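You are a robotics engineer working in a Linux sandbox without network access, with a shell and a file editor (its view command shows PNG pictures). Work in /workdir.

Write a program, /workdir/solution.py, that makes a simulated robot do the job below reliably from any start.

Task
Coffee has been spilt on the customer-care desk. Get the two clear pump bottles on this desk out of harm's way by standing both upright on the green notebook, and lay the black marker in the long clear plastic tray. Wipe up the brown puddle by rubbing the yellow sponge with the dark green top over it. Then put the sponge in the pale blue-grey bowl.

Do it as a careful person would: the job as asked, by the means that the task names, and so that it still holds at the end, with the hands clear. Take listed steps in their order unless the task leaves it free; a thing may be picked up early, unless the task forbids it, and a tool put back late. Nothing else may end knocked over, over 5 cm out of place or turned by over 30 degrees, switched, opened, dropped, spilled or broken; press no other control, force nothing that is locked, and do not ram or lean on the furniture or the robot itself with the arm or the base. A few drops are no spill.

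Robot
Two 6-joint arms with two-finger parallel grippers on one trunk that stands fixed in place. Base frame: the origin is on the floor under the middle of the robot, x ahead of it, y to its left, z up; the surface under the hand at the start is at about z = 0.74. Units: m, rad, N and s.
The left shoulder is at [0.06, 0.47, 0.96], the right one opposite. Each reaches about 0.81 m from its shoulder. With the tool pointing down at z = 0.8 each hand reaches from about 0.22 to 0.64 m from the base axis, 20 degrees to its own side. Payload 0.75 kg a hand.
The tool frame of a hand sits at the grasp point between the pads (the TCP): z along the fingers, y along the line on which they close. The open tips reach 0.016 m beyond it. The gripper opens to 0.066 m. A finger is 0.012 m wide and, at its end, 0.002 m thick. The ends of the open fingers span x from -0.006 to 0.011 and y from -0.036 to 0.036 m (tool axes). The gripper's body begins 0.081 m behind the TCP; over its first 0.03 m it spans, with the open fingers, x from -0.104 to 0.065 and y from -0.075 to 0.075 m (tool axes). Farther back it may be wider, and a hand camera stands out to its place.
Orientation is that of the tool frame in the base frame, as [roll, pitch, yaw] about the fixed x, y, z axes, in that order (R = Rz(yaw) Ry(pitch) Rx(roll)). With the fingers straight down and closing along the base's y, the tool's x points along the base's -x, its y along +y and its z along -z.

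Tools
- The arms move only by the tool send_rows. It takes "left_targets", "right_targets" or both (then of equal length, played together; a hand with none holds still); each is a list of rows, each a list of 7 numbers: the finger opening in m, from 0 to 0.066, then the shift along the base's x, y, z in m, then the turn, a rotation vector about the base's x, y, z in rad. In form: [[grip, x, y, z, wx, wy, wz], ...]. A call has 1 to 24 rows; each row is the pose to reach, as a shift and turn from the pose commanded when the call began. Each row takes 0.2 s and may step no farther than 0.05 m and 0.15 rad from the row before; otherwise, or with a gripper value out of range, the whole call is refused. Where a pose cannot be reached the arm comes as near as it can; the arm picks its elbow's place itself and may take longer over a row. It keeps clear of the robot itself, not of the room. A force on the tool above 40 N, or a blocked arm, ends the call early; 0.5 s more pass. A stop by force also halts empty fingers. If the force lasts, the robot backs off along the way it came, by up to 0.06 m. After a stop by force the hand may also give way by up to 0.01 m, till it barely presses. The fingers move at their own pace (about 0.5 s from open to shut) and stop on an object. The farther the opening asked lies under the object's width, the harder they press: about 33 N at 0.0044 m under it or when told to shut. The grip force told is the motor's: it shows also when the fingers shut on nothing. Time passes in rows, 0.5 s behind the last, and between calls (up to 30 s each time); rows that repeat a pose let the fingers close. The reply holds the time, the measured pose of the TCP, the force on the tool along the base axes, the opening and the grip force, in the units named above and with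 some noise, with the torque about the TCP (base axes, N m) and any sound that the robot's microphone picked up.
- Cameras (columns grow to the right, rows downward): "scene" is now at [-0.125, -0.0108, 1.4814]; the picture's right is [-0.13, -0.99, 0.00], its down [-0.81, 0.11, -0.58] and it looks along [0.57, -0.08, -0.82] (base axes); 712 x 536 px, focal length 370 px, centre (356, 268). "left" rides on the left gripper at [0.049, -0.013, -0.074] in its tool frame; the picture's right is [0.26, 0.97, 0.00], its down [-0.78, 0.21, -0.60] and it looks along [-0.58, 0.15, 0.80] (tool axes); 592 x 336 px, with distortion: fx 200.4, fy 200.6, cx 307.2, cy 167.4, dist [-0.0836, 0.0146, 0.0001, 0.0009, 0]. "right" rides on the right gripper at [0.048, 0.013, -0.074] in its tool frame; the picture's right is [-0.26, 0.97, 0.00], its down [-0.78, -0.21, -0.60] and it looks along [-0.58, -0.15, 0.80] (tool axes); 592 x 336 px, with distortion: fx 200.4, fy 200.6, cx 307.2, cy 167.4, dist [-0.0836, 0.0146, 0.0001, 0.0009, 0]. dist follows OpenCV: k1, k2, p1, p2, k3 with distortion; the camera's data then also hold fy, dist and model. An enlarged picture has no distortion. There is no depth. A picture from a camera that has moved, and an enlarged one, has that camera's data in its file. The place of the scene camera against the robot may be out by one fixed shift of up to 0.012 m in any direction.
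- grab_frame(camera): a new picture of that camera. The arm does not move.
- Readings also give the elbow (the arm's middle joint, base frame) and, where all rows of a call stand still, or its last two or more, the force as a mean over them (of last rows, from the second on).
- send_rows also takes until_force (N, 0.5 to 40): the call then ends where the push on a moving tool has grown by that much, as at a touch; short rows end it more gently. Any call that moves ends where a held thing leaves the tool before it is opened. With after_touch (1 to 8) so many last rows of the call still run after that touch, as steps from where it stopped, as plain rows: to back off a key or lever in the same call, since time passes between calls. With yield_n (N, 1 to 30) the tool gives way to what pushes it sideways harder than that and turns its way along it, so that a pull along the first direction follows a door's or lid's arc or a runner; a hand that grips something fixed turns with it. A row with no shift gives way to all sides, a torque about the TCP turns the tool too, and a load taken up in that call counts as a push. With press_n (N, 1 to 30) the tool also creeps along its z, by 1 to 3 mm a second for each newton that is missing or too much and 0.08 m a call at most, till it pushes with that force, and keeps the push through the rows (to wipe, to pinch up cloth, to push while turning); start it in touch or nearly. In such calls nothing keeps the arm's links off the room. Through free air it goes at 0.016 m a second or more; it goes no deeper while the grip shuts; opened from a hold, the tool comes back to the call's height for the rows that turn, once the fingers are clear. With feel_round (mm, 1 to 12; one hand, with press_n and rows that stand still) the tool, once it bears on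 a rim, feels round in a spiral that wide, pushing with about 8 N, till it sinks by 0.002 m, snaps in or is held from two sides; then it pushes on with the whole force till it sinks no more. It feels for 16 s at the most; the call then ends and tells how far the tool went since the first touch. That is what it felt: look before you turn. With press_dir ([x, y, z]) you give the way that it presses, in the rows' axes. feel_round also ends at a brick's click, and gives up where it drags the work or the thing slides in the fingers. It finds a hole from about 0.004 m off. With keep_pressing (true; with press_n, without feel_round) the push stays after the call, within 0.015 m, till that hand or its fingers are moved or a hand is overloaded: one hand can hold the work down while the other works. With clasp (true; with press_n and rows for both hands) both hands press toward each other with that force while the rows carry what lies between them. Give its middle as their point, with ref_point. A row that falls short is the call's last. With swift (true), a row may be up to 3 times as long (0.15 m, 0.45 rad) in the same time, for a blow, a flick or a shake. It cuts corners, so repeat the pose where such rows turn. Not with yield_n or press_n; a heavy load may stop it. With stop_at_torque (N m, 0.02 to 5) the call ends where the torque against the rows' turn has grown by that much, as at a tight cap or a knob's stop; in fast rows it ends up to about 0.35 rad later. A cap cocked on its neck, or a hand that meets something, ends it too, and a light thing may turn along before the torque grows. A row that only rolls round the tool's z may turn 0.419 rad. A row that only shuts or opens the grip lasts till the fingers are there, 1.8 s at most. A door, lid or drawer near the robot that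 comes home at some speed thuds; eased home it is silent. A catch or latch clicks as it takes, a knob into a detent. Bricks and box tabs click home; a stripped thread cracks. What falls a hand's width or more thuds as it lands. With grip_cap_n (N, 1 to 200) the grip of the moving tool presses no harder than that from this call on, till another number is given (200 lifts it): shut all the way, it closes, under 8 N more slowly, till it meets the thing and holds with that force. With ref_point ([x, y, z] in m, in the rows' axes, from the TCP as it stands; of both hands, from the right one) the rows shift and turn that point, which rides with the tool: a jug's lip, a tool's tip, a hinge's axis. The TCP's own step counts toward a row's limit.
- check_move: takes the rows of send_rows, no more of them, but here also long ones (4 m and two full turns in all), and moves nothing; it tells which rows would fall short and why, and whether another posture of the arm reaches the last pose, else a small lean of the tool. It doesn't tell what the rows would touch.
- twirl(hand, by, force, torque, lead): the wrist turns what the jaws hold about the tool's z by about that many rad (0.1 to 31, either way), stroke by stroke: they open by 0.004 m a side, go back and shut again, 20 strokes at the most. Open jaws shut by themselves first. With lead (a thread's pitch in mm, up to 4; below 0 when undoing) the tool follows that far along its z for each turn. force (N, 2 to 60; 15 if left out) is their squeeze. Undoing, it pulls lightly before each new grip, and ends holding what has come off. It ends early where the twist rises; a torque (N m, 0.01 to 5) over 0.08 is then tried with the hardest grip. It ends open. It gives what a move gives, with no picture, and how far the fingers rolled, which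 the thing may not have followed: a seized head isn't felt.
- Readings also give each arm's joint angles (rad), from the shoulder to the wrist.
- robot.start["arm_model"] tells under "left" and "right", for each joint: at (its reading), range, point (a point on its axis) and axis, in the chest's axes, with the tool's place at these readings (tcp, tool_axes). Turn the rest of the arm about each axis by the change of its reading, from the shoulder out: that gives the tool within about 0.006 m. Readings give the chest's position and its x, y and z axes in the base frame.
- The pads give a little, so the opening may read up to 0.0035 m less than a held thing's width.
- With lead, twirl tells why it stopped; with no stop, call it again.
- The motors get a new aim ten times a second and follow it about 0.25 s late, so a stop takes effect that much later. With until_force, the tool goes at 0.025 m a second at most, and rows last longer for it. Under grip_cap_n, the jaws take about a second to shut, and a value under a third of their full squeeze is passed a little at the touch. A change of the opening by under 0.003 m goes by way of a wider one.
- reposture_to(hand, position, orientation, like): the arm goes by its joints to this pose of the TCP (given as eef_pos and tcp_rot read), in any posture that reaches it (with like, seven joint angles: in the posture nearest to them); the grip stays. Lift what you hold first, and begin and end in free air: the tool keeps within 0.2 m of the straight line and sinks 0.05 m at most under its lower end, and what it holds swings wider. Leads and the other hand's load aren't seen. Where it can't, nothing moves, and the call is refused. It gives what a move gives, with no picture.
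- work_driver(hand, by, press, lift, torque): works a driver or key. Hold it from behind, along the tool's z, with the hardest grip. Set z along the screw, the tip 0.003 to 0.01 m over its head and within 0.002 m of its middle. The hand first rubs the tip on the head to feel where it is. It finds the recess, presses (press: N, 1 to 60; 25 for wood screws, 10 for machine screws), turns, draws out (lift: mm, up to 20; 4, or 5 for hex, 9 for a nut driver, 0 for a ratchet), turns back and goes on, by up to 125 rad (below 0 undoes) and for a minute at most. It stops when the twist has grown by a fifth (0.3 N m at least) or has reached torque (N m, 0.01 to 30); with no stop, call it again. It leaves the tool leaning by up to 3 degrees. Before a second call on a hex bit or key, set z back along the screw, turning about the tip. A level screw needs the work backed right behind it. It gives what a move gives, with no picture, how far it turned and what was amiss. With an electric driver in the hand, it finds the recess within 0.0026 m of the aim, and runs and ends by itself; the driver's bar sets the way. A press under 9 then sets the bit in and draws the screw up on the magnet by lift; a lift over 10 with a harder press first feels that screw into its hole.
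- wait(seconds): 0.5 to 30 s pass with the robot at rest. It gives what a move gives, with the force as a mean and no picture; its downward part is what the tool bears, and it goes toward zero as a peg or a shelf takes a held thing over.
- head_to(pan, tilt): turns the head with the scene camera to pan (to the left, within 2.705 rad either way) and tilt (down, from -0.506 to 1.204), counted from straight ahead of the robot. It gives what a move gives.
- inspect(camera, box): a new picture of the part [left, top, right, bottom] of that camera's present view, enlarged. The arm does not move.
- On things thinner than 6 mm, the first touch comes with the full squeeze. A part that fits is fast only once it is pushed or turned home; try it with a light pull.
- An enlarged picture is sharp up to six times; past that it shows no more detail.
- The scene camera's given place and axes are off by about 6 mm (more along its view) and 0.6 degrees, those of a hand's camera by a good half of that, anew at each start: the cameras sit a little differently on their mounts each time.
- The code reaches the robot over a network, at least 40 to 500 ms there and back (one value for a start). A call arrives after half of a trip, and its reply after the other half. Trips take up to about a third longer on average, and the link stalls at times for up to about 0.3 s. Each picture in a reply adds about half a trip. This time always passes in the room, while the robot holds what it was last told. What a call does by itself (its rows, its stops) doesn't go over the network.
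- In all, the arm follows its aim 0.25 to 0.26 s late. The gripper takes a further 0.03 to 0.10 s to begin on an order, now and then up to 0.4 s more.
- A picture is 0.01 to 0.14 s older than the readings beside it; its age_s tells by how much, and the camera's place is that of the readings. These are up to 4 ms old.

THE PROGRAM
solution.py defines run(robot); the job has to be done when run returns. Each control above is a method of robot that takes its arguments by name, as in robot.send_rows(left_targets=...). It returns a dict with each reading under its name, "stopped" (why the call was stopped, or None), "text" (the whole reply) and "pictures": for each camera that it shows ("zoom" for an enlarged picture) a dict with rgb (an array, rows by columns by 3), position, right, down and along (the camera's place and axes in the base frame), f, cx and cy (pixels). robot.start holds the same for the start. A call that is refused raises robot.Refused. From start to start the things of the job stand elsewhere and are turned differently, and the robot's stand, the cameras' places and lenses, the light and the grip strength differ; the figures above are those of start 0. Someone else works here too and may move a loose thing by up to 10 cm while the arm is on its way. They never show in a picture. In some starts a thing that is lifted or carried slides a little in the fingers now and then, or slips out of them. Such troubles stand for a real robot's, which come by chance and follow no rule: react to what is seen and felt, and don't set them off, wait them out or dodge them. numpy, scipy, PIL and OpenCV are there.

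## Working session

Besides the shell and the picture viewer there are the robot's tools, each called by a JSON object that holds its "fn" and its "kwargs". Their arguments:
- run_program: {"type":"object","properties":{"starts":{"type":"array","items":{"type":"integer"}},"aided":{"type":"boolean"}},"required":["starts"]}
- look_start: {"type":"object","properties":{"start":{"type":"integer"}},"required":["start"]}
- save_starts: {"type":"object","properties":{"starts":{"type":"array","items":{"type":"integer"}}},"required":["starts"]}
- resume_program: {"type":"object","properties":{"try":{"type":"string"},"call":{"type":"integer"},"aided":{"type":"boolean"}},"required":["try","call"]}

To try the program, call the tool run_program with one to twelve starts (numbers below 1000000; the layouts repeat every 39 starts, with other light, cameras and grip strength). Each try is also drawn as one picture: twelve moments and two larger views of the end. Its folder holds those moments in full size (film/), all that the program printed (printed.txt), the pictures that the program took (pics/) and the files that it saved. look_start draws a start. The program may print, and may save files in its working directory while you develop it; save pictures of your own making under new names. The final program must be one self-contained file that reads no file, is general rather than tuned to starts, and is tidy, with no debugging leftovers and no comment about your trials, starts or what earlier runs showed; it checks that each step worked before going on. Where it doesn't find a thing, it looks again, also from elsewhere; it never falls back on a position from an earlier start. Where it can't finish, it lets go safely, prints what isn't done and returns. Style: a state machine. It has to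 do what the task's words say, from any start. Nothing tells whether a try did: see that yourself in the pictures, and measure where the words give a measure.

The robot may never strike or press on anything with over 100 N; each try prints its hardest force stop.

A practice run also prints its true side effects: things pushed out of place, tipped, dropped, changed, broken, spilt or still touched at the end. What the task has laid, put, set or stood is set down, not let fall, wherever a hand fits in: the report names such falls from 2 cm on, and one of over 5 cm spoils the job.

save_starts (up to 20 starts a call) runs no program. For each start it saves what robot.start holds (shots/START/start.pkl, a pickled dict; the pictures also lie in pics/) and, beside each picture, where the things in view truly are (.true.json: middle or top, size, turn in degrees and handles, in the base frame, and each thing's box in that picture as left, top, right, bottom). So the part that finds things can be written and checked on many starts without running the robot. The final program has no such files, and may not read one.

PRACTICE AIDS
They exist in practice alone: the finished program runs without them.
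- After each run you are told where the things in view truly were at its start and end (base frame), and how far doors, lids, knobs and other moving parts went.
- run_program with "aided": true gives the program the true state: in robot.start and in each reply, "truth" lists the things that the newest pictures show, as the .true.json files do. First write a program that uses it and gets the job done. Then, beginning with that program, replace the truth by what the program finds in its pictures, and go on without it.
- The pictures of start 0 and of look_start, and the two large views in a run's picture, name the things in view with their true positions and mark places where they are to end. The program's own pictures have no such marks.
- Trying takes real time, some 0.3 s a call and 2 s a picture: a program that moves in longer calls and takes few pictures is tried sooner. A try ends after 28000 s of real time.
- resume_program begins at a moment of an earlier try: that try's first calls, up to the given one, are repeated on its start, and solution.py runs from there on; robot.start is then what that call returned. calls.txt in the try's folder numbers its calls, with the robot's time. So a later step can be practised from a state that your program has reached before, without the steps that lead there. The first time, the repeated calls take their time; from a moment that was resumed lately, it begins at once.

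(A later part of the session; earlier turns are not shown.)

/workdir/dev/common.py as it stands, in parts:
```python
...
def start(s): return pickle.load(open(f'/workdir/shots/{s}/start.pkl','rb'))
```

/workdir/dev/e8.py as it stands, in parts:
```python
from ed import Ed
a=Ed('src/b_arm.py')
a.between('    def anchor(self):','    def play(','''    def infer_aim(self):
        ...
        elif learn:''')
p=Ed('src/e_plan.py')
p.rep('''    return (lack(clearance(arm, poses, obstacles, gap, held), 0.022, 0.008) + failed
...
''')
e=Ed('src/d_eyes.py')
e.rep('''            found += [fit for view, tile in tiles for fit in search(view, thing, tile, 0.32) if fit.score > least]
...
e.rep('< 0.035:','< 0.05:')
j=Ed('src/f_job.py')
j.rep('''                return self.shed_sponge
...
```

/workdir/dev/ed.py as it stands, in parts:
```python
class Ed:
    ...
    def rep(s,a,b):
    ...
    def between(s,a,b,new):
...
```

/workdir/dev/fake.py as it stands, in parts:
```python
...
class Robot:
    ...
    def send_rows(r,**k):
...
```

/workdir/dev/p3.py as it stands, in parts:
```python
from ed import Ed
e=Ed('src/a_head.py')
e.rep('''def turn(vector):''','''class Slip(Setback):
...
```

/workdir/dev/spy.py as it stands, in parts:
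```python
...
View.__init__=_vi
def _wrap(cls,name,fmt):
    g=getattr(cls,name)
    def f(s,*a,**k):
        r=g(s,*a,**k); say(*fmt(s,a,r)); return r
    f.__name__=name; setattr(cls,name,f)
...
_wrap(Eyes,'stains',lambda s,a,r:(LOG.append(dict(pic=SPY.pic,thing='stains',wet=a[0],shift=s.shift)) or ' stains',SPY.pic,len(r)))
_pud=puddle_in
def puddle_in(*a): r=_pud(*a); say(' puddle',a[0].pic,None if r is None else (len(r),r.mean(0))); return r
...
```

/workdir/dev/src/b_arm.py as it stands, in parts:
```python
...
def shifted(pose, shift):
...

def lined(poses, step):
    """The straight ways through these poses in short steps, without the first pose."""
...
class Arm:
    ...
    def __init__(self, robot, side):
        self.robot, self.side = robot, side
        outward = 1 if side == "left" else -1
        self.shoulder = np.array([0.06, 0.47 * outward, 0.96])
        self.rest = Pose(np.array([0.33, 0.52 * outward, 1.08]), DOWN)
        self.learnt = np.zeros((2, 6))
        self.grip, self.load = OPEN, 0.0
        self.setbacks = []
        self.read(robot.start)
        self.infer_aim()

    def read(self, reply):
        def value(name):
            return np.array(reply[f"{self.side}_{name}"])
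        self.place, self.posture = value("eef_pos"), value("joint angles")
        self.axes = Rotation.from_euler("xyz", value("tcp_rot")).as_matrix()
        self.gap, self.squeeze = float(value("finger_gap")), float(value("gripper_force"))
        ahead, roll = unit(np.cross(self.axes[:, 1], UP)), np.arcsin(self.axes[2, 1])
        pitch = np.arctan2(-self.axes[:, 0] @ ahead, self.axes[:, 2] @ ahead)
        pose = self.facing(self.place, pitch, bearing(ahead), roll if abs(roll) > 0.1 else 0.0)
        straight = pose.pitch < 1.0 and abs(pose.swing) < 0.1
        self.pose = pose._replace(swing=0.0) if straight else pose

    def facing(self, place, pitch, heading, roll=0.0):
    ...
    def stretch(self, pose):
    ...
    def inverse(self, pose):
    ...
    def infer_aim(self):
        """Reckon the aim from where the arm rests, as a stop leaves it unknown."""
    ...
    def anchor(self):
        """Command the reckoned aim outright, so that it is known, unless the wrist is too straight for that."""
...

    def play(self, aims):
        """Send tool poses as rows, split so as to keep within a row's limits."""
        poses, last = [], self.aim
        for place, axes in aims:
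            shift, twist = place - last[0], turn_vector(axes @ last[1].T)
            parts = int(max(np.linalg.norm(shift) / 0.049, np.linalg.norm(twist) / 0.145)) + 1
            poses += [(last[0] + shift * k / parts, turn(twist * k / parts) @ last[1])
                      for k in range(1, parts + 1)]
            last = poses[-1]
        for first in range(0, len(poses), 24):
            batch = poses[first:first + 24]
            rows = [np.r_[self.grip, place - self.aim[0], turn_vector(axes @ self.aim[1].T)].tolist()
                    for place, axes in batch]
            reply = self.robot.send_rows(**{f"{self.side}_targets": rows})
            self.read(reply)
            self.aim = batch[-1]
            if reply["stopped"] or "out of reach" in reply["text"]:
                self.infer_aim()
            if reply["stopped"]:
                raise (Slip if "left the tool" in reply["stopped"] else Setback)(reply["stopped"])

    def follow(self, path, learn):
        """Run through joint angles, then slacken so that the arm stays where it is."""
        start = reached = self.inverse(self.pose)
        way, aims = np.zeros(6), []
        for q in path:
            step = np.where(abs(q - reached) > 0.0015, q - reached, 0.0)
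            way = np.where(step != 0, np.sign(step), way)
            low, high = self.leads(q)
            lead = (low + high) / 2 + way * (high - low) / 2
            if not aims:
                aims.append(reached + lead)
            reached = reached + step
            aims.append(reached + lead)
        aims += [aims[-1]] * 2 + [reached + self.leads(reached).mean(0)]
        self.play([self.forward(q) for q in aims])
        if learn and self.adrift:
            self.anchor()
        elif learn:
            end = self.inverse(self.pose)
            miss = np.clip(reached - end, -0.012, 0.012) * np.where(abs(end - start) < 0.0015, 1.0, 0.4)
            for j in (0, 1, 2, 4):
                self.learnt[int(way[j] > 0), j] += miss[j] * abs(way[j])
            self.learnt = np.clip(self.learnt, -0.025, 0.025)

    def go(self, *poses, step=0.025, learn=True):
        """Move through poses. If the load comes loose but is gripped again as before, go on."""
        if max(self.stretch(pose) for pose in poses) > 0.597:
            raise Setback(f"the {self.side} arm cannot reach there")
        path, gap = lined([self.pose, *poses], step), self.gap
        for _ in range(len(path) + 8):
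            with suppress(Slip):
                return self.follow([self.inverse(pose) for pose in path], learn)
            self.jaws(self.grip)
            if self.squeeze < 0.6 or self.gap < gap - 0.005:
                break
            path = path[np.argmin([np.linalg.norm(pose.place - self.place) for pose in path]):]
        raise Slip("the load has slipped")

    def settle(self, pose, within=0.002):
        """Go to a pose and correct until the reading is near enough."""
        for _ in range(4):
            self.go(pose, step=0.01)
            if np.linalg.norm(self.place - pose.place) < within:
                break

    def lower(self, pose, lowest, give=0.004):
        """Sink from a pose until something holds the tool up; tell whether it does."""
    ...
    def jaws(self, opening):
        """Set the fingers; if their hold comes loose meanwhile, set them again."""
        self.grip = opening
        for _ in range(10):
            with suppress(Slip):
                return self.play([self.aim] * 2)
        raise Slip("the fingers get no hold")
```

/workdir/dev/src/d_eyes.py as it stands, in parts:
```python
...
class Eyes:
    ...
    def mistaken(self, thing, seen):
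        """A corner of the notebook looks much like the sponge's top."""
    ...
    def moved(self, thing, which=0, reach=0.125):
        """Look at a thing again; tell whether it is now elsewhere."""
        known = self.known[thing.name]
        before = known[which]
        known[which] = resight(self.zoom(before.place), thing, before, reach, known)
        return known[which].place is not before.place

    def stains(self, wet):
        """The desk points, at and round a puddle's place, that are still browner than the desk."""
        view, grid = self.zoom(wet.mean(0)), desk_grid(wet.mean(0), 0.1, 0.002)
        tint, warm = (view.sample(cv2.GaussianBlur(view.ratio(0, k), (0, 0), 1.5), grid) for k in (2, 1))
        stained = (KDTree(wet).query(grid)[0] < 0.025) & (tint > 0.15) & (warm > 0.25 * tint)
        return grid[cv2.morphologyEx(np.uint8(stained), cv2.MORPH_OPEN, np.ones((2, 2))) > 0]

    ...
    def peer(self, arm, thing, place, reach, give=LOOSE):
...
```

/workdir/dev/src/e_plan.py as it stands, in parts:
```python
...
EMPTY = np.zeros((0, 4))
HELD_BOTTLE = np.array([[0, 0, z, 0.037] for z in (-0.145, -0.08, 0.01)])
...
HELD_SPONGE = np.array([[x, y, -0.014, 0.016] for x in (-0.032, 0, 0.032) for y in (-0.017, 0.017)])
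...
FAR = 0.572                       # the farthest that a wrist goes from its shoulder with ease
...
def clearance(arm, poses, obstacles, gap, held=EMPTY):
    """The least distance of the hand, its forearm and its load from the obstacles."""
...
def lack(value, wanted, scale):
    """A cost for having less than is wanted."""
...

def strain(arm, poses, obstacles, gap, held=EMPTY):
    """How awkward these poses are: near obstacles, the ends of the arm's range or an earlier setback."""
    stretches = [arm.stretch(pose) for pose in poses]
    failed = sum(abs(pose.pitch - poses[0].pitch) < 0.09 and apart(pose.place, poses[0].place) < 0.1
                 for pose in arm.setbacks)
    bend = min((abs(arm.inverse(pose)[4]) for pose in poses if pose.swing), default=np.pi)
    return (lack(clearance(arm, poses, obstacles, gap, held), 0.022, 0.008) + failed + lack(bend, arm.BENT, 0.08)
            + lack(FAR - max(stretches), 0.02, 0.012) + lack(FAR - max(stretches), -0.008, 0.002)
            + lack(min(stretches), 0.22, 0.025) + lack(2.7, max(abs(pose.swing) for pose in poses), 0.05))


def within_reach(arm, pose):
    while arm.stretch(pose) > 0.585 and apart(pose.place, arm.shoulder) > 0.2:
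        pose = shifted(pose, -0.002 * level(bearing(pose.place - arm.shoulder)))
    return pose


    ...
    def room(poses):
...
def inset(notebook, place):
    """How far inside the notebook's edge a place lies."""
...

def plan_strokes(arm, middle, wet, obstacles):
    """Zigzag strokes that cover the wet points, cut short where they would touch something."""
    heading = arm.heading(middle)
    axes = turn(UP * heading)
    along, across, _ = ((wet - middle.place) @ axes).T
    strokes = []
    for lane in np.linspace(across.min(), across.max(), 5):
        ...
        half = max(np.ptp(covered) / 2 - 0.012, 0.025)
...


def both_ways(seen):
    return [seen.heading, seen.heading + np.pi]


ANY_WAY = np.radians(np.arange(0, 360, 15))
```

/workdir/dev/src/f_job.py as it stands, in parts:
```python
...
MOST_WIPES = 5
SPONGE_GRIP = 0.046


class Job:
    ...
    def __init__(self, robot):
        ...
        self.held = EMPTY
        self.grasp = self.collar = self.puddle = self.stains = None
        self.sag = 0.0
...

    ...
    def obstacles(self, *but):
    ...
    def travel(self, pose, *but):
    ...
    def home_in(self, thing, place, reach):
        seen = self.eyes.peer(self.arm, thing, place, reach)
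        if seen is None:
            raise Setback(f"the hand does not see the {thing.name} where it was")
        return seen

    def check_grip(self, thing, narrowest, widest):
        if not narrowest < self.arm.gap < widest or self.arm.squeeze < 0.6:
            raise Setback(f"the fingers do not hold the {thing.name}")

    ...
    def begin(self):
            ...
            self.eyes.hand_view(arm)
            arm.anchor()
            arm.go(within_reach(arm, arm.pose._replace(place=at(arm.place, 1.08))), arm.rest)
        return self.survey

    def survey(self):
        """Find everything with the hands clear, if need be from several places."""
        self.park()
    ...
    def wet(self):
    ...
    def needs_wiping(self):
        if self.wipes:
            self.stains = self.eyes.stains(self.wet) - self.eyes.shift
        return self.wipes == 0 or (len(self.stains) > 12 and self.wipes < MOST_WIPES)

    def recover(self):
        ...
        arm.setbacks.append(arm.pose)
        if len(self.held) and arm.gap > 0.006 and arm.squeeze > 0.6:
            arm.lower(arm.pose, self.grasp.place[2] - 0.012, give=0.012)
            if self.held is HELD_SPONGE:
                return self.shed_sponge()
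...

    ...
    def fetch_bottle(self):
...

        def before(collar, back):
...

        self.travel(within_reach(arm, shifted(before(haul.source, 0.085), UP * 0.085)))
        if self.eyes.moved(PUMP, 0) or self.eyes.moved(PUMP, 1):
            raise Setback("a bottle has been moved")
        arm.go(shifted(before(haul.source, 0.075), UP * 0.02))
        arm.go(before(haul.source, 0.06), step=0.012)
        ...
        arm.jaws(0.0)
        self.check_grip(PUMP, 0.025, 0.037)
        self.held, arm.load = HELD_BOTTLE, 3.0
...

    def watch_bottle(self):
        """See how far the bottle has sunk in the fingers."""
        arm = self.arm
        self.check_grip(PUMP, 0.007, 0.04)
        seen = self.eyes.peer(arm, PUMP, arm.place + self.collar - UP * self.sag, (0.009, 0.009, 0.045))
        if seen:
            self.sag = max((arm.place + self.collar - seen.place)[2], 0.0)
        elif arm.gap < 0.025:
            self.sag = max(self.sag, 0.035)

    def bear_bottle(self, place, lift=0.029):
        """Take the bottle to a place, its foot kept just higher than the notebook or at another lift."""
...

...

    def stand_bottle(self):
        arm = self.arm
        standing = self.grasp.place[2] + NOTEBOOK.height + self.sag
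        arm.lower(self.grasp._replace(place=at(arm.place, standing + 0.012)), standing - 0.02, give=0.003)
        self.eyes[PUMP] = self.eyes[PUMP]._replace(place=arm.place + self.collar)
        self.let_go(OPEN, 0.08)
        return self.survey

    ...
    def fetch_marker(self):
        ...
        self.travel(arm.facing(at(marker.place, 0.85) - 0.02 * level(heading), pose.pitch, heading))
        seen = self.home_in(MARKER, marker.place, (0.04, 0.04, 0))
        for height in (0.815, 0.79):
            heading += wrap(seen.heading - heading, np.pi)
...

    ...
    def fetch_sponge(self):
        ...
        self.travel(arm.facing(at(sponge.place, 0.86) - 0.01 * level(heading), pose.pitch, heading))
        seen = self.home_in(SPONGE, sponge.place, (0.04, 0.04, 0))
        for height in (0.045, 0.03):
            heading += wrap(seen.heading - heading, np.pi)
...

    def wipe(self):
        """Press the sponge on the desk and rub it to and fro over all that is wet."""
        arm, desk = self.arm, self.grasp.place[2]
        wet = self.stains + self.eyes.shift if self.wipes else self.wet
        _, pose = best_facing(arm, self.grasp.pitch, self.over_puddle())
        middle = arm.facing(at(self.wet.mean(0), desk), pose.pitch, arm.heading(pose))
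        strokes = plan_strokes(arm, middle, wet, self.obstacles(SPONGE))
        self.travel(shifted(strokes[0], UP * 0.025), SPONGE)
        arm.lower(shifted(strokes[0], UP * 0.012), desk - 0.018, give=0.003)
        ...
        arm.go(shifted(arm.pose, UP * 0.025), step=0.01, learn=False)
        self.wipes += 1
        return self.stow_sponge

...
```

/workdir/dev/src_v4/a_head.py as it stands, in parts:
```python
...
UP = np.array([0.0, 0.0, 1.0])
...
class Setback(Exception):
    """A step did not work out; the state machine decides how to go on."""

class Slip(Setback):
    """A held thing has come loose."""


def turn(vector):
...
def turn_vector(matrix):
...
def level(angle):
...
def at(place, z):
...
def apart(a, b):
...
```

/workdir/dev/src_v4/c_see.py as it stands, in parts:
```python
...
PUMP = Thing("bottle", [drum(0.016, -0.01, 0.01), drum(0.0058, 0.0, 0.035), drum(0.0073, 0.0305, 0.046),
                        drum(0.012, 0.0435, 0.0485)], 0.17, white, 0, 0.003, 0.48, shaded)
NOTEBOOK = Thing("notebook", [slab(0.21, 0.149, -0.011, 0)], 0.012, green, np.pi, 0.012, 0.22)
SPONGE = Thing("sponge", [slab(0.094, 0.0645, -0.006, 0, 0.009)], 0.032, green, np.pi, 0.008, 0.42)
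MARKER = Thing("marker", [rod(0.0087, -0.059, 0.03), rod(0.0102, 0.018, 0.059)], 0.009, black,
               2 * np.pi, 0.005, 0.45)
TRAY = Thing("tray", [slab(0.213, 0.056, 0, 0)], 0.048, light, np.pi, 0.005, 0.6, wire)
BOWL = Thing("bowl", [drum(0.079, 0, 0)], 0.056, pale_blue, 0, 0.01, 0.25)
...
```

```bash
cd /workdir/dev && cat > e9.py <<'EOF'
from ed import Ed
import re
h=Ed('src/a_head.py')
h.rep('''class Slip(Setback):
    """A held thing has come loose."""''','''class Halt(Setback):
    """A move was cut short, but may go on: the load stirred, or an outstretched arm's friction passed for a push."""''')
a=Ed('src/b_arm.py')
a.between('    def play(self, aims):','    def follow(','''    def play(self, aims):
        """Send tool poses as rows, split so as to keep within a row's limits."""
        while aims:
            (place, axes), rows = self.aim, []
            while aims and len(rows) < 24:
                shift, twist = aims[0][0] - place, turn_vector(aims[0][1] @ axes.T)
                parts = int(max(np.linalg.norm(shift) / 0.049, np.linalg.norm(twist) / 0.145)) + 1
                place, axes = aims.pop(0) if parts == 1 else (place + shift / parts, turn(twist / parts) @ axes)
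                rows.append(np.r_[self.grip, place - self.aim[0], turn_vector(axes @ self.aim[1].T)].tolist())
            reply = self.robot.send_rows(**{f"{self.side}_targets": rows})
            self.read(reply)
            self.aim, why = (place, axes), reply["stopped"]
            if why or "out of reach" in reply["text"]:
                self.infer_aim()
            if why:
                raise (Halt if "left the tool" in why or self.stretch(self.pose) > 0.55 else Setback)(why)

''')
a.between('    def go(self','    def settle(','''    def go(self, *poses, step=0.025, learn=True):
        """Move through poses. After a halt, go on if the fingers hold what they held before."""
        if max(self.stretch(pose) for pose in poses) > 0.597:
            raise Setback(f"the {self.side} arm cannot reach there")
        path, gap, gripping = lined([self.pose, *poses], step), self.gap, self.gripping
        for _ in range(len(path) + 8):
            with suppress(Halt):
                return self.follow([self.inverse(pose) for pose in path], learn)
            self.jaws(self.grip)
            if gripping and (not self.gripping or self.gap < gap - 0.005):
                raise Halt("the load has slipped")
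            path = path[np.argmin([np.linalg.norm(pose.place - self.place) for pose in path]):]
        raise Setback(f"the {self.side} arm keeps being halted")

''')
a.rep('''        self.gap, self.squeeze = float(value("finger_gap")), float(value("gripper_force"))
''','''        self.gap, self.squeeze = float(value("finger_gap")), float(value("gripper_force"))
        self.gripping = self.gap > 0.006 and self.squeeze > 0.6
''')
a.rep('''            with suppress(Slip):
                return self.play''','''            with suppress(Halt):
                return self.play''')
a.rep('raise Slip("the fingers get no hold")','raise Setback("the fingers get no hold")')
a.rep('''        self.learnt = np.zeros((2, 6))
''','''        self.limits = np.delete(robot.start["arm_model"][side]["range"], 2, axis=0).T
        self.learnt = np.zeros((2, 6))
''')
p=Ed('src/e_plan.py')
p.between('def strain(','def within_reach','''def strain(arm, poses, obstacles, gap, held=EMPTY):
    """How awkward these poses are: near obstacles, the ends of the arm's range or an earlier setback."""
    stretches = [arm.stretch(pose) for pose in poses]
    cost = (lack(clearance(arm, poses, obstacles, gap, held), 0.022, 0.008) + lack(min(stretches), 0.16, 0.025)
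            + lack(FAR - max(stretches), 0.025, 0.012) + lack(FAR - max(stretches), -0.008, 0.002))
    if poses[0].swing:
        q = np.array([arm.inverse(pose) for pose in poses])
        play = np.minimum(q - arm.limits[0], arm.limits[1] - q)
        cost += lack(abs(q[:, 4]).min(), arm.BENT, 0.08) + lack(play[:, 3:].min(), 0.3, 0.06)
    return cost + sum(abs(pose.pitch - poses[0].pitch) < 0.09 and apart(pose.place, poses[0].place) < 0.1
                      for pose in arm.setbacks)


''')
p.between('def plan_strokes(','def both_ways','''def plan_strokes(arm, middle, wet, obstacles, room):
    """Zigzag strokes that cover the wet points, cut short so as to leave other things this much room."""
    heading = arm.heading(middle)
    axes = turn(UP * heading)
    along, across, _ = ((wet - middle.place) @ axes).T

    def free(pose):
        return min(clearance(arm, [pose], obstacles, arm.gap, HELD_SPONGE) - room, 0.58 - arm.stretch(pose), 0)

    asides = [far * level(way) for far in np.arange(0, 0.06, 0.006) for way in ANY_WAY[::2]]
    strokes = []
    for lane in np.linspace(across.min(), across.max(), 5):
        covered = along[abs(across - lane) < abs(across - lane).min() + 0.02]
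        half = max(np.ptp(covered) / 2 - 0.012, 0.025)
        for end in (covered.min() + covered.max()) / 2 + np.array([half, -half]):
            place = middle.place + axes @ [end, lane, 0]
            strokes.append(max((arm.facing(place + aside, middle.pitch, heading) for aside in asides), key=free))
    return strokes


def unswept(arm, strokes, wet):
    """The wet points that the sponge does not pass over."""
    track = np.array([pose.place for pose in lined(strokes, 0.005)])
    offsets = abs((wet[:, None] - track) @ turn(UP * arm.heading(strokes[0])))
    return wet[(offsets[..., :2] > [0.04, 0.025]).any(2).all(1)]


''')
e=Ed('src/d_eyes.py')
e.rep('''        """Look at a thing again; tell whether it is now elsewhere."""''','''        """Look at a thing again; tell how far it has been moved."""''')
e.rep('return known[which].place is not before.place','return apart(known[which].place, before.place)')
e.rep('''    def stains(self''','''    def disturbed(self, *things):
        return any(self.moved(thing, which) > 0.015
                   for thing in things for which in range(len(self.known[thing.name])))

    def stains(self''')
j=Ed('src/f_job.py')
j.rep('''        if seen is None:
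            raise''','''        if seen is None or self.eyes.mistaken(thing, seen):
            raise''')
j.rep('or self.arm.squeeze < 0.6:','or not self.arm.gripping:')
j.rep('''        self.grasp = self.collar = self.puddle = self.stains = None''','''        self.grasp = self.collar = self.puddle = self.stains = self.unswept = None''')
j.rep('''            self.stains = self.eyes.stains(self.wet) - self.eyes.shift
''','''            self.stains = np.vstack([self.eyes.stains(self.wet) - self.eyes.shift, self.unswept])
''')
j.rep('''        if len(self.held) and arm.gap > 0.006 and arm.squeeze > 0.6:
            arm.lower(arm.pose, self.grasp.place[2] - 0.012, give=0.012)
''','''        arm.anchor()
        if self.held is HELD_BOTTLE and arm.gripping:
            return self.stand_bottle()
        if len(self.held) and arm.gripping:
            arm.lower(arm.pose, self.grasp.place[2] - 0.012, give=0.008)
''')
j.rep('''        if self.eyes.moved(PUMP, 0) or self.eyes.moved(PUMP, 1):
            raise Setback("a bottle has been moved")
''','''        if self.eyes.disturbed(PUMP):
            return self.survey
''')
j.between('    def watch_bottle(','    def bear_bottle','''    def watch_bottle(self):
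        """See how far the bottle has sunk in the fingers; their gap tells whether they are still on its collar."""
        arm = self.arm
        self.check_grip(PUMP, 0.007, 0.04)
        least, most = (0.0, 0.02) if arm.gap > ON_COLLAR else (0.015, 0.05)
        seen = self.eyes.peer(arm, PUMP, arm.place + self.collar - UP * (least + most) / 2, (0.009, 0.009, 0.018))
        sag = (arm.place + self.collar - seen.place)[2] if seen else np.inf
        self.sag = max(sag, least) if sag < most else max(self.sag, 2 * least)

''')
j.rep('with suppress(Slip):','with suppress(Halt):')
j.rep('self.check_grip(PUMP, 0.025, 0.037)','self.check_grip(PUMP, ON_COLLAR, 0.037)')
j.rep('SPONGE_GRIP = 0.046\n','SPONGE_GRIP = 0.046\nON_COLLAR = 0.026                 # a narrower grip on a bottle holds only its pump\n')
j.between('    def stand_bottle(','        self.eyes[PUMP] =','''    def stand_bottle(self):
        """Set the bottle down, taking care not to work its pump if it has come to hang by that."""
        arm = self.arm
        standing = self.grasp.place[2] + self.sag + NOTEBOOK.height * (inset(self.eyes[NOTEBOOK], arm.place) > 0)
        arm.lower(self.grasp._replace(place=at(arm.place, min(arm.place[2], standing + 0.012))),
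                  standing - (0.02 if arm.gap > ON_COLLAR else 0.005), give=0.003)
''')
j.rep('''        seen = self.home_in(MARKER, marker.place, (0.04, 0.04, 0))
''','''        if self.eyes.disturbed(BOWL, TRAY):
            return self.survey
        seen = self.home_in(MARKER, marker.place, (0.04, 0.04, 0))
''')
j.rep('''        seen = self.home_in(SPONGE, sponge.place, (0.04, 0.04, 0))
''','''        if self.eyes.disturbed(BOWL):
            return self.survey
        seen = self.home_in(SPONGE, sponge.place, (0.04, 0.04, 0))
''')
j.rep('''        """Press the sponge on the desk and rub it to and fro over all that is wet."""
''','''        """Press the sponge on the desk and rub it to and fro over all that is wet.

        What stands in the way is spared at first, and nudged a little more in each further pass.
        """
''')
j.rep('''self.obstacles(SPONGE))
        self.travel(shifted(strokes''','''self.obstacles(SPONGE), 0.004 - 0.007 * self.wipes)
        self.travel(shifted(strokes''')
j.rep('''        self.wipes += 1
''','''        self.unswept = unswept(arm, strokes, wet) - self.eyes.shift
        self.wipes += 1
''')
EOF
python e9.py && grep -n Slip src/*.py; sed -i 's/def _wrap(cls/def _wrap(cls/' spy.py; sh build.sh && python fake.py 3; (for i in 0 1 2 3; do python t4.py $(seq $i 4 38) > /tmp/t4_$i.txt & done; wait; sort -n /tmp/t4_?.txt); nproc
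```

```text
The job is done.
ok 161 moves 432 s
 0 l 30 c 0.0 in0.057 r0.67>0.46 st0.502 | r 30 c 0.0 in0.057 r0.67>0.62 st0.507 d0.096 | mk r 90 sw  66 c 0.3 r0 | sp r 80 sw 108 c 1.1 6s
 1 l 30 c 0.0 in0.057 r0.66>0.44 st0.491 | r 30 c 0.3 in0.057 r0.69>0.68 st0.519 d0.097 | mk r 90 sw  63 c 0.3 r0 | sp r 70 sw -56 c 5.0 8s
 2 l 30 c 0.0 in0.057 r0.62>0.34 st0.457 | r 20 c 0.7 in0.057 r0.65>0.74 st0.553 d0.099 | mk r 90 sw  61 c 0.3 r0 | sp r 70 sw  61 c 3.8 7s
 3 r 20 c 0.3 in0.057 r0.67>0.73 st0.545 | r 30 c 0.8 in0.057 r0.70>0.64 st0.534 d0.099 | mk r 90 sw  72 c 0.3 r0 | sp r 80 sw -63 c 2.9 8s
 4 l 30 c 0.0 in0.050 r0.61>0.41 st0.442 | l 30 c 3.6 in0.057 r0.70>0.37 st0.530 d0.103 | mk r 90 sw  61 c 0.3 r0 | sp r 70 sw -72 c 7.9 8s
 5 r 30 c 0.0 in0.057 r0.59>0.67 st0.506 | r 30 c 0.0 in0.057 r0.67>0.63 st0.501 d0.099 | mk r 90 sw  63 c 0.3 r0 | sp r 90 sw -70 c 1.3 7s
 7 l 30 c 0.0 in0.057 r0.67>0.47 st0.506 | r 30 c 0.4 in0.057 r0.69>0.63 st0.523 d0.099 | mk r 90 sw  68 c 0.3 r0 | sp r 80 sw -53 c 5.6 7s
 8 r 30 c 0.3 in0.057 r0.63>0.72 st0.553 | r 30 c 0.0 in0.057 r0.61>0.63 st0.467 d0.099 | mk r 90 sw  72 c 0.3 r0 | sp r 90 sw -89 c 2.0 8s
 9 l 30 c 0.0 in0.057 r0.67>0.45 st0.498 | r 30 c 0.6 in0.057 r0.70>0.60 st0.528 d0.099 | mk r 90 sw  66 c 0.3 r0 | sp r 90 sw -45 c 7.6 7s
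10 l 30 c 0.0 in0.057 r0.62>0.36 st0.450 | r 20 c 0.4 in0.057 r0.56>0.73 st0.547 d0.097 | mk r 90 sw  63 c 0.3 r0 | sp r 90 sw -96 c 0.4 8s
11 l 30 c 0.0 in0.057 r0.64>0.36 st0.470 | r 30 c 0.0 in0.057 r0.62>0.68 st0.509 d0.099 | mk r 90 sw  70 c 0.3 r0 | sp r 90 sw -14 c 0.1 8s
12 r 30 c 0.0 in0.057 r0.62>0.68 st0.509 | r 30 c 0.6 in0.057 r0.63>0.62 st0.465 d0.099 | mk r 90 sw  66 c 0.3 r0 | sp r 80 sw 112 c 0.9 8s
13 l 30 c 0.0 in0.057 r0.66>0.38 st0.495 | r 30 c 0.0 in0.057 r0.64>0.60 st0.475 d0.099 | mk r 90 sw  70 c 0.3 r0 | sp r 90 sw -18 c 0.5 6s
14 l 30 c 0.0 in0.057 r0.58>0.34 st0.413 | l 42 c 3.2 in0.057 r0.69>0.27 st0.551 d0.097 | mk r 90 sw  56 c 0.3 r0 | sp r 70 sw  28 c11.0 10s
15 l 30 c 0.0 in0.057 r0.64>0.35 st0.469 | l 30 c 5.4 in0.057 r0.72>0.31 st0.553 d0.097 | mk r 90 sw  61 c 0.3 r0 | sp r 80 sw   2 c 3.4 8s
16 r 30 c 0.0 in0.057 r0.58>0.71 st0.541 | r 30 c 0.9 in0.057 r0.70>0.61 st0.535 d0.099 | mk r 90 sw  70 c 0.3 r0 | sp r 90 sw -30 c 0.3 8s
17 l 20 c 2.8 in0.057 r0.72>0.38 st0.538 | r 30 c 0.0 in0.057 r0.64>0.68 st0.513 d0.099 | mk r 90 sw  74 c 0.3 r0 | sp r 90 sw  35 c 3.8 7s
18 r 30 c 0.0 in0.057 r0.62>0.67 st0.497 | r 30 c 0.1 in0.057 r0.67>0.64 st0.504 d0.099 | mk r 90 sw  70 c 0.3 r0 | sp r 90 sw  11 c 8.9 8s
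19 l 30 c 0.0 in0.057 r0.65>0.39 st0.478 | r 30 c 0.0 in0.057 r0.66>0.59 st0.488 d0.099 | mk r 90 sw  70 c 0.3 r0 | sp r 80 sw 154 c 1.4 8s
20 r 20 c 0.4 in0.057 r0.67>0.72 st0.538 | r 30 c 0.3 in0.057 r0.69>0.69 st0.524 d0.099 | mk r 90 sw  74 c 0.3 r0 | sp r 80 sw -85 c 0.9 7s
21 l 30 c 0.0 in0.057 r0.67>0.45 st0.499 | r 30 c 0.3 in0.057 r0.57>0.68 st0.509 d0.099 | mk r 90 sw  70 c 0.3 r0 | sp r 90 sw -51 c 6.1 7s
22 l 30 c 0.0 in0.057 r0.65>0.38 st0.478 | r 30 c 0.4 in0.057 r0.69>0.69 st0.524 d0.099 | mk r 90 sw  66 c 0.3 r0 | sp r 80 sw -53 c 1.8 8s
23 r 30 c 0.0 in0.057 r0.62>0.62 st0.457 | r 30 c 0.1 in0.057 r0.65>0.60 st0.482 d0.099 | mk r 90 sw  72 c 0.3 r0 | sp r 90 sw  31 c 0.2 7s
24 l 30 c 0.0 in0.057 r0.66>0.34 st0.493 | r 30 c 0.0 in0.057 r0.60>0.69 st0.519 d0.099 | mk r 90 sw  61 c 0.3 r0 | sp r 70 sw  37 c 6.8 6s
25 l 30 c 0.1 in0.057 r0.67>0.38 st0.499 | r 30 c 0.0 in0.057 r0.65>0.68 st0.511 d0.099 | mk r 90 sw  61 c 0.3 r0 | sp r 80 sw  10 c 6.6 7s
26 l 30 c 0.0 in0.051 r0.62>0.38 st0.450 | l 30 c 6.0 in0.045 r0.71>0.36 st0.537 d0.118 | mk r 90 sw  56 c 0.3 r0 | sp l 60 sw -71 c 8.5 8s
27 l 30 c 0.0 in0.057 r0.64>0.35 st0.476 | r 20 c 1.6 in0.057 r0.69>0.74 st0.556 d0.099 | mk r 90 sw  63 c 0.3 r0 | sp r 70 sw -27 c 4.9 7s
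28 l 30 c 0.0 in0.057 r0.65>0.38 st0.486 | r 30 c 0.4 in0.057 r0.69>0.63 st0.523 d0.099 | mk r 90 sw  70 c 0.3 r0 | sp r 90 sw -56 c 2.0 7s
29 l 42 c 4.2 in0.038 r0.31>0.24 st0.195 | l 54 c 7.9 in0.045 r0.52>0.20 st0.421 d0.080 | mk l 80 sw -10 c20.6 r-28 | sp l 70 sw  98 c12.3 9s
30 l 30 c 1.7 in0.057 r0.72>0.49 st0.547 | r 30 c 0.6 in0.057 r0.70>0.70 st0.533 d0.099 | mk r 90 sw  68 c 0.3 r0 | sp r 70 sw  33 c 5.9 7s
31 l 30 c 0.0 in0.057 r0.66>0.40 st0.491 | r 30 c 0.0 in0.057 r0.60>0.70 st0.531 d0.099 | mk r 90 sw  66 c 0.3 r0 | sp r 90 sw  63 c 5.6 8s
32 l 30 c 0.0 in0.057 r0.61>0.34 st0.444 | r 20 c 0.4 in0.057 r0.66>0.73 st0.548 d0.096 | mk r 90 sw  61 c 0.3 r0 | sp r 80 sw -57 c12.8 7s
33 l 30 c 0.0 in0.057 r0.59>0.35 st0.425 | r 30 c 0.0 in0.057 r0.60>0.69 st0.524 d0.099 | mk r 90 sw  63 c 0.3 r0 | sp r 90 sw -57 c 0.2 7s
34 l 30 c 0.0 in0.057 r0.59>0.37 st0.421 | l 42 c 1.8 in0.057 r0.69>0.31 st0.552 d0.099 | mk r 90 sw  56 c 0.3 r0 | sp r 70 sw -42 c 7.2 10s
35 l 30 c 1.4 in0.057 r0.71>0.40 st0.543 | r 30 c 0.0 in0.057 r0.65>0.66 st0.491 d0.099 | mk r 90 sw  74 c 0.3 r0 | sp r 90 sw  11 c 6.2 9s
36 l 30 c 0.1 in0.050 r0.51>0.34 st0.347 | l 54 c 2.9 in0.050 r0.63>0.23 st0.527 d0.107 | mk l 60 sw -43 c14.3 r-20 | sp l 90 sw  66 c 0.3 6s
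37 l 30 c 0.9 in0.057 r0.70>0.54 st0.535 | r 30 c 2.9 in0.057 r0.70>0.66 st0.534 d0.096 | mk r 90 sw  68 c 0.3 r0 | sp r 80 sw  42 c13.7 6s
38 l 30 c 0.0 in0.057 r0.67>0.40 st0.497 | r 30 c 0.0 in0.057 r0.62>0.70 st0.533 d0.099 | mk r 90 sw  66 c 0.3 r0 | sp r 90 sw  22 c 3.3 7s
2
```

```bash
cd /workdir/dev && cat > e10.py <<'EOF'
from ed import Ed
p=Ed('src/e_plan.py')
p.between('    def free(pose):','def both_ways','''    def slack(pose):
        return min(clearance(arm, [pose], obstacles, arm.gap, HELD_SPONGE) - room, 0.58 - arm.stretch(pose))

    def nearest_free(place):
        for far in np.arange(0, 0.1, 0.005):
            pose = max((arm.facing(place + far * level(way), middle.pitch, heading) for way in ANY_WAY[::2]), key=slack)
            if slack(pose) > 0:
                return pose
        raise Setback("there is no room to wipe")

    strokes = []
    for lane in np.linspace(across.min(), across.max(), 5):
        covered = along[abs(across - lane) < abs(across - lane).min() + 0.02]
        half = max(np.ptp(covered) / 2 - 0.012, 0.025)
        for end in (covered.min() + covered.max()) / 2 + np.array([half, -half]):
            strokes.append(nearest_free(middle.place + axes @ [end, lane, 0]))
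    return [max(strokes, key=lambda pose: min(slack(pose) + room, 0.004))] + strokes


def unswept(arm, strokes, wet):
    """The wet points that the sponge does not pass over."""
    track = np.array([pose.place for pose in lined(strokes, 0.005)])
    offsets = abs((wet[:, None] - track) @ turn(UP * arm.heading(strokes[0])))
    return wet[(offsets[..., :2] > [0.04, 0.025]).any(2).all(1)]


''')
j=Ed('src/f_job.py')
j.between('    def needs_wiping(self):','        return self.wipes == 0','''    def needs_wiping(self):
        """Look for stains; where the bowl may hide some, go by where the sponge has been."""
        if self.wipes:
            hidden = apart((self.unswept + self.eyes.shift).T, self.eyes[BOWL].place) < 0.12
            self.stains = np.vstack([self.eyes.stains(self.wet) - self.eyes.shift, self.unswept[hidden]])
''')
EOF
python e10.py; sed -i "s/^_pud=puddle_in/_uns=unswept\ndef unswept(*a): r=_uns(*a); say(' unswept',len(r),len(a[2])); return r\n_pud=puddle_in/" spy.py; sh build.sh && python fake.py 3 && grep unswept /tmp/fake/out.txt
```

```text
The job is done.
ok 161 moves 432 s
197  unswept 0 1225
```

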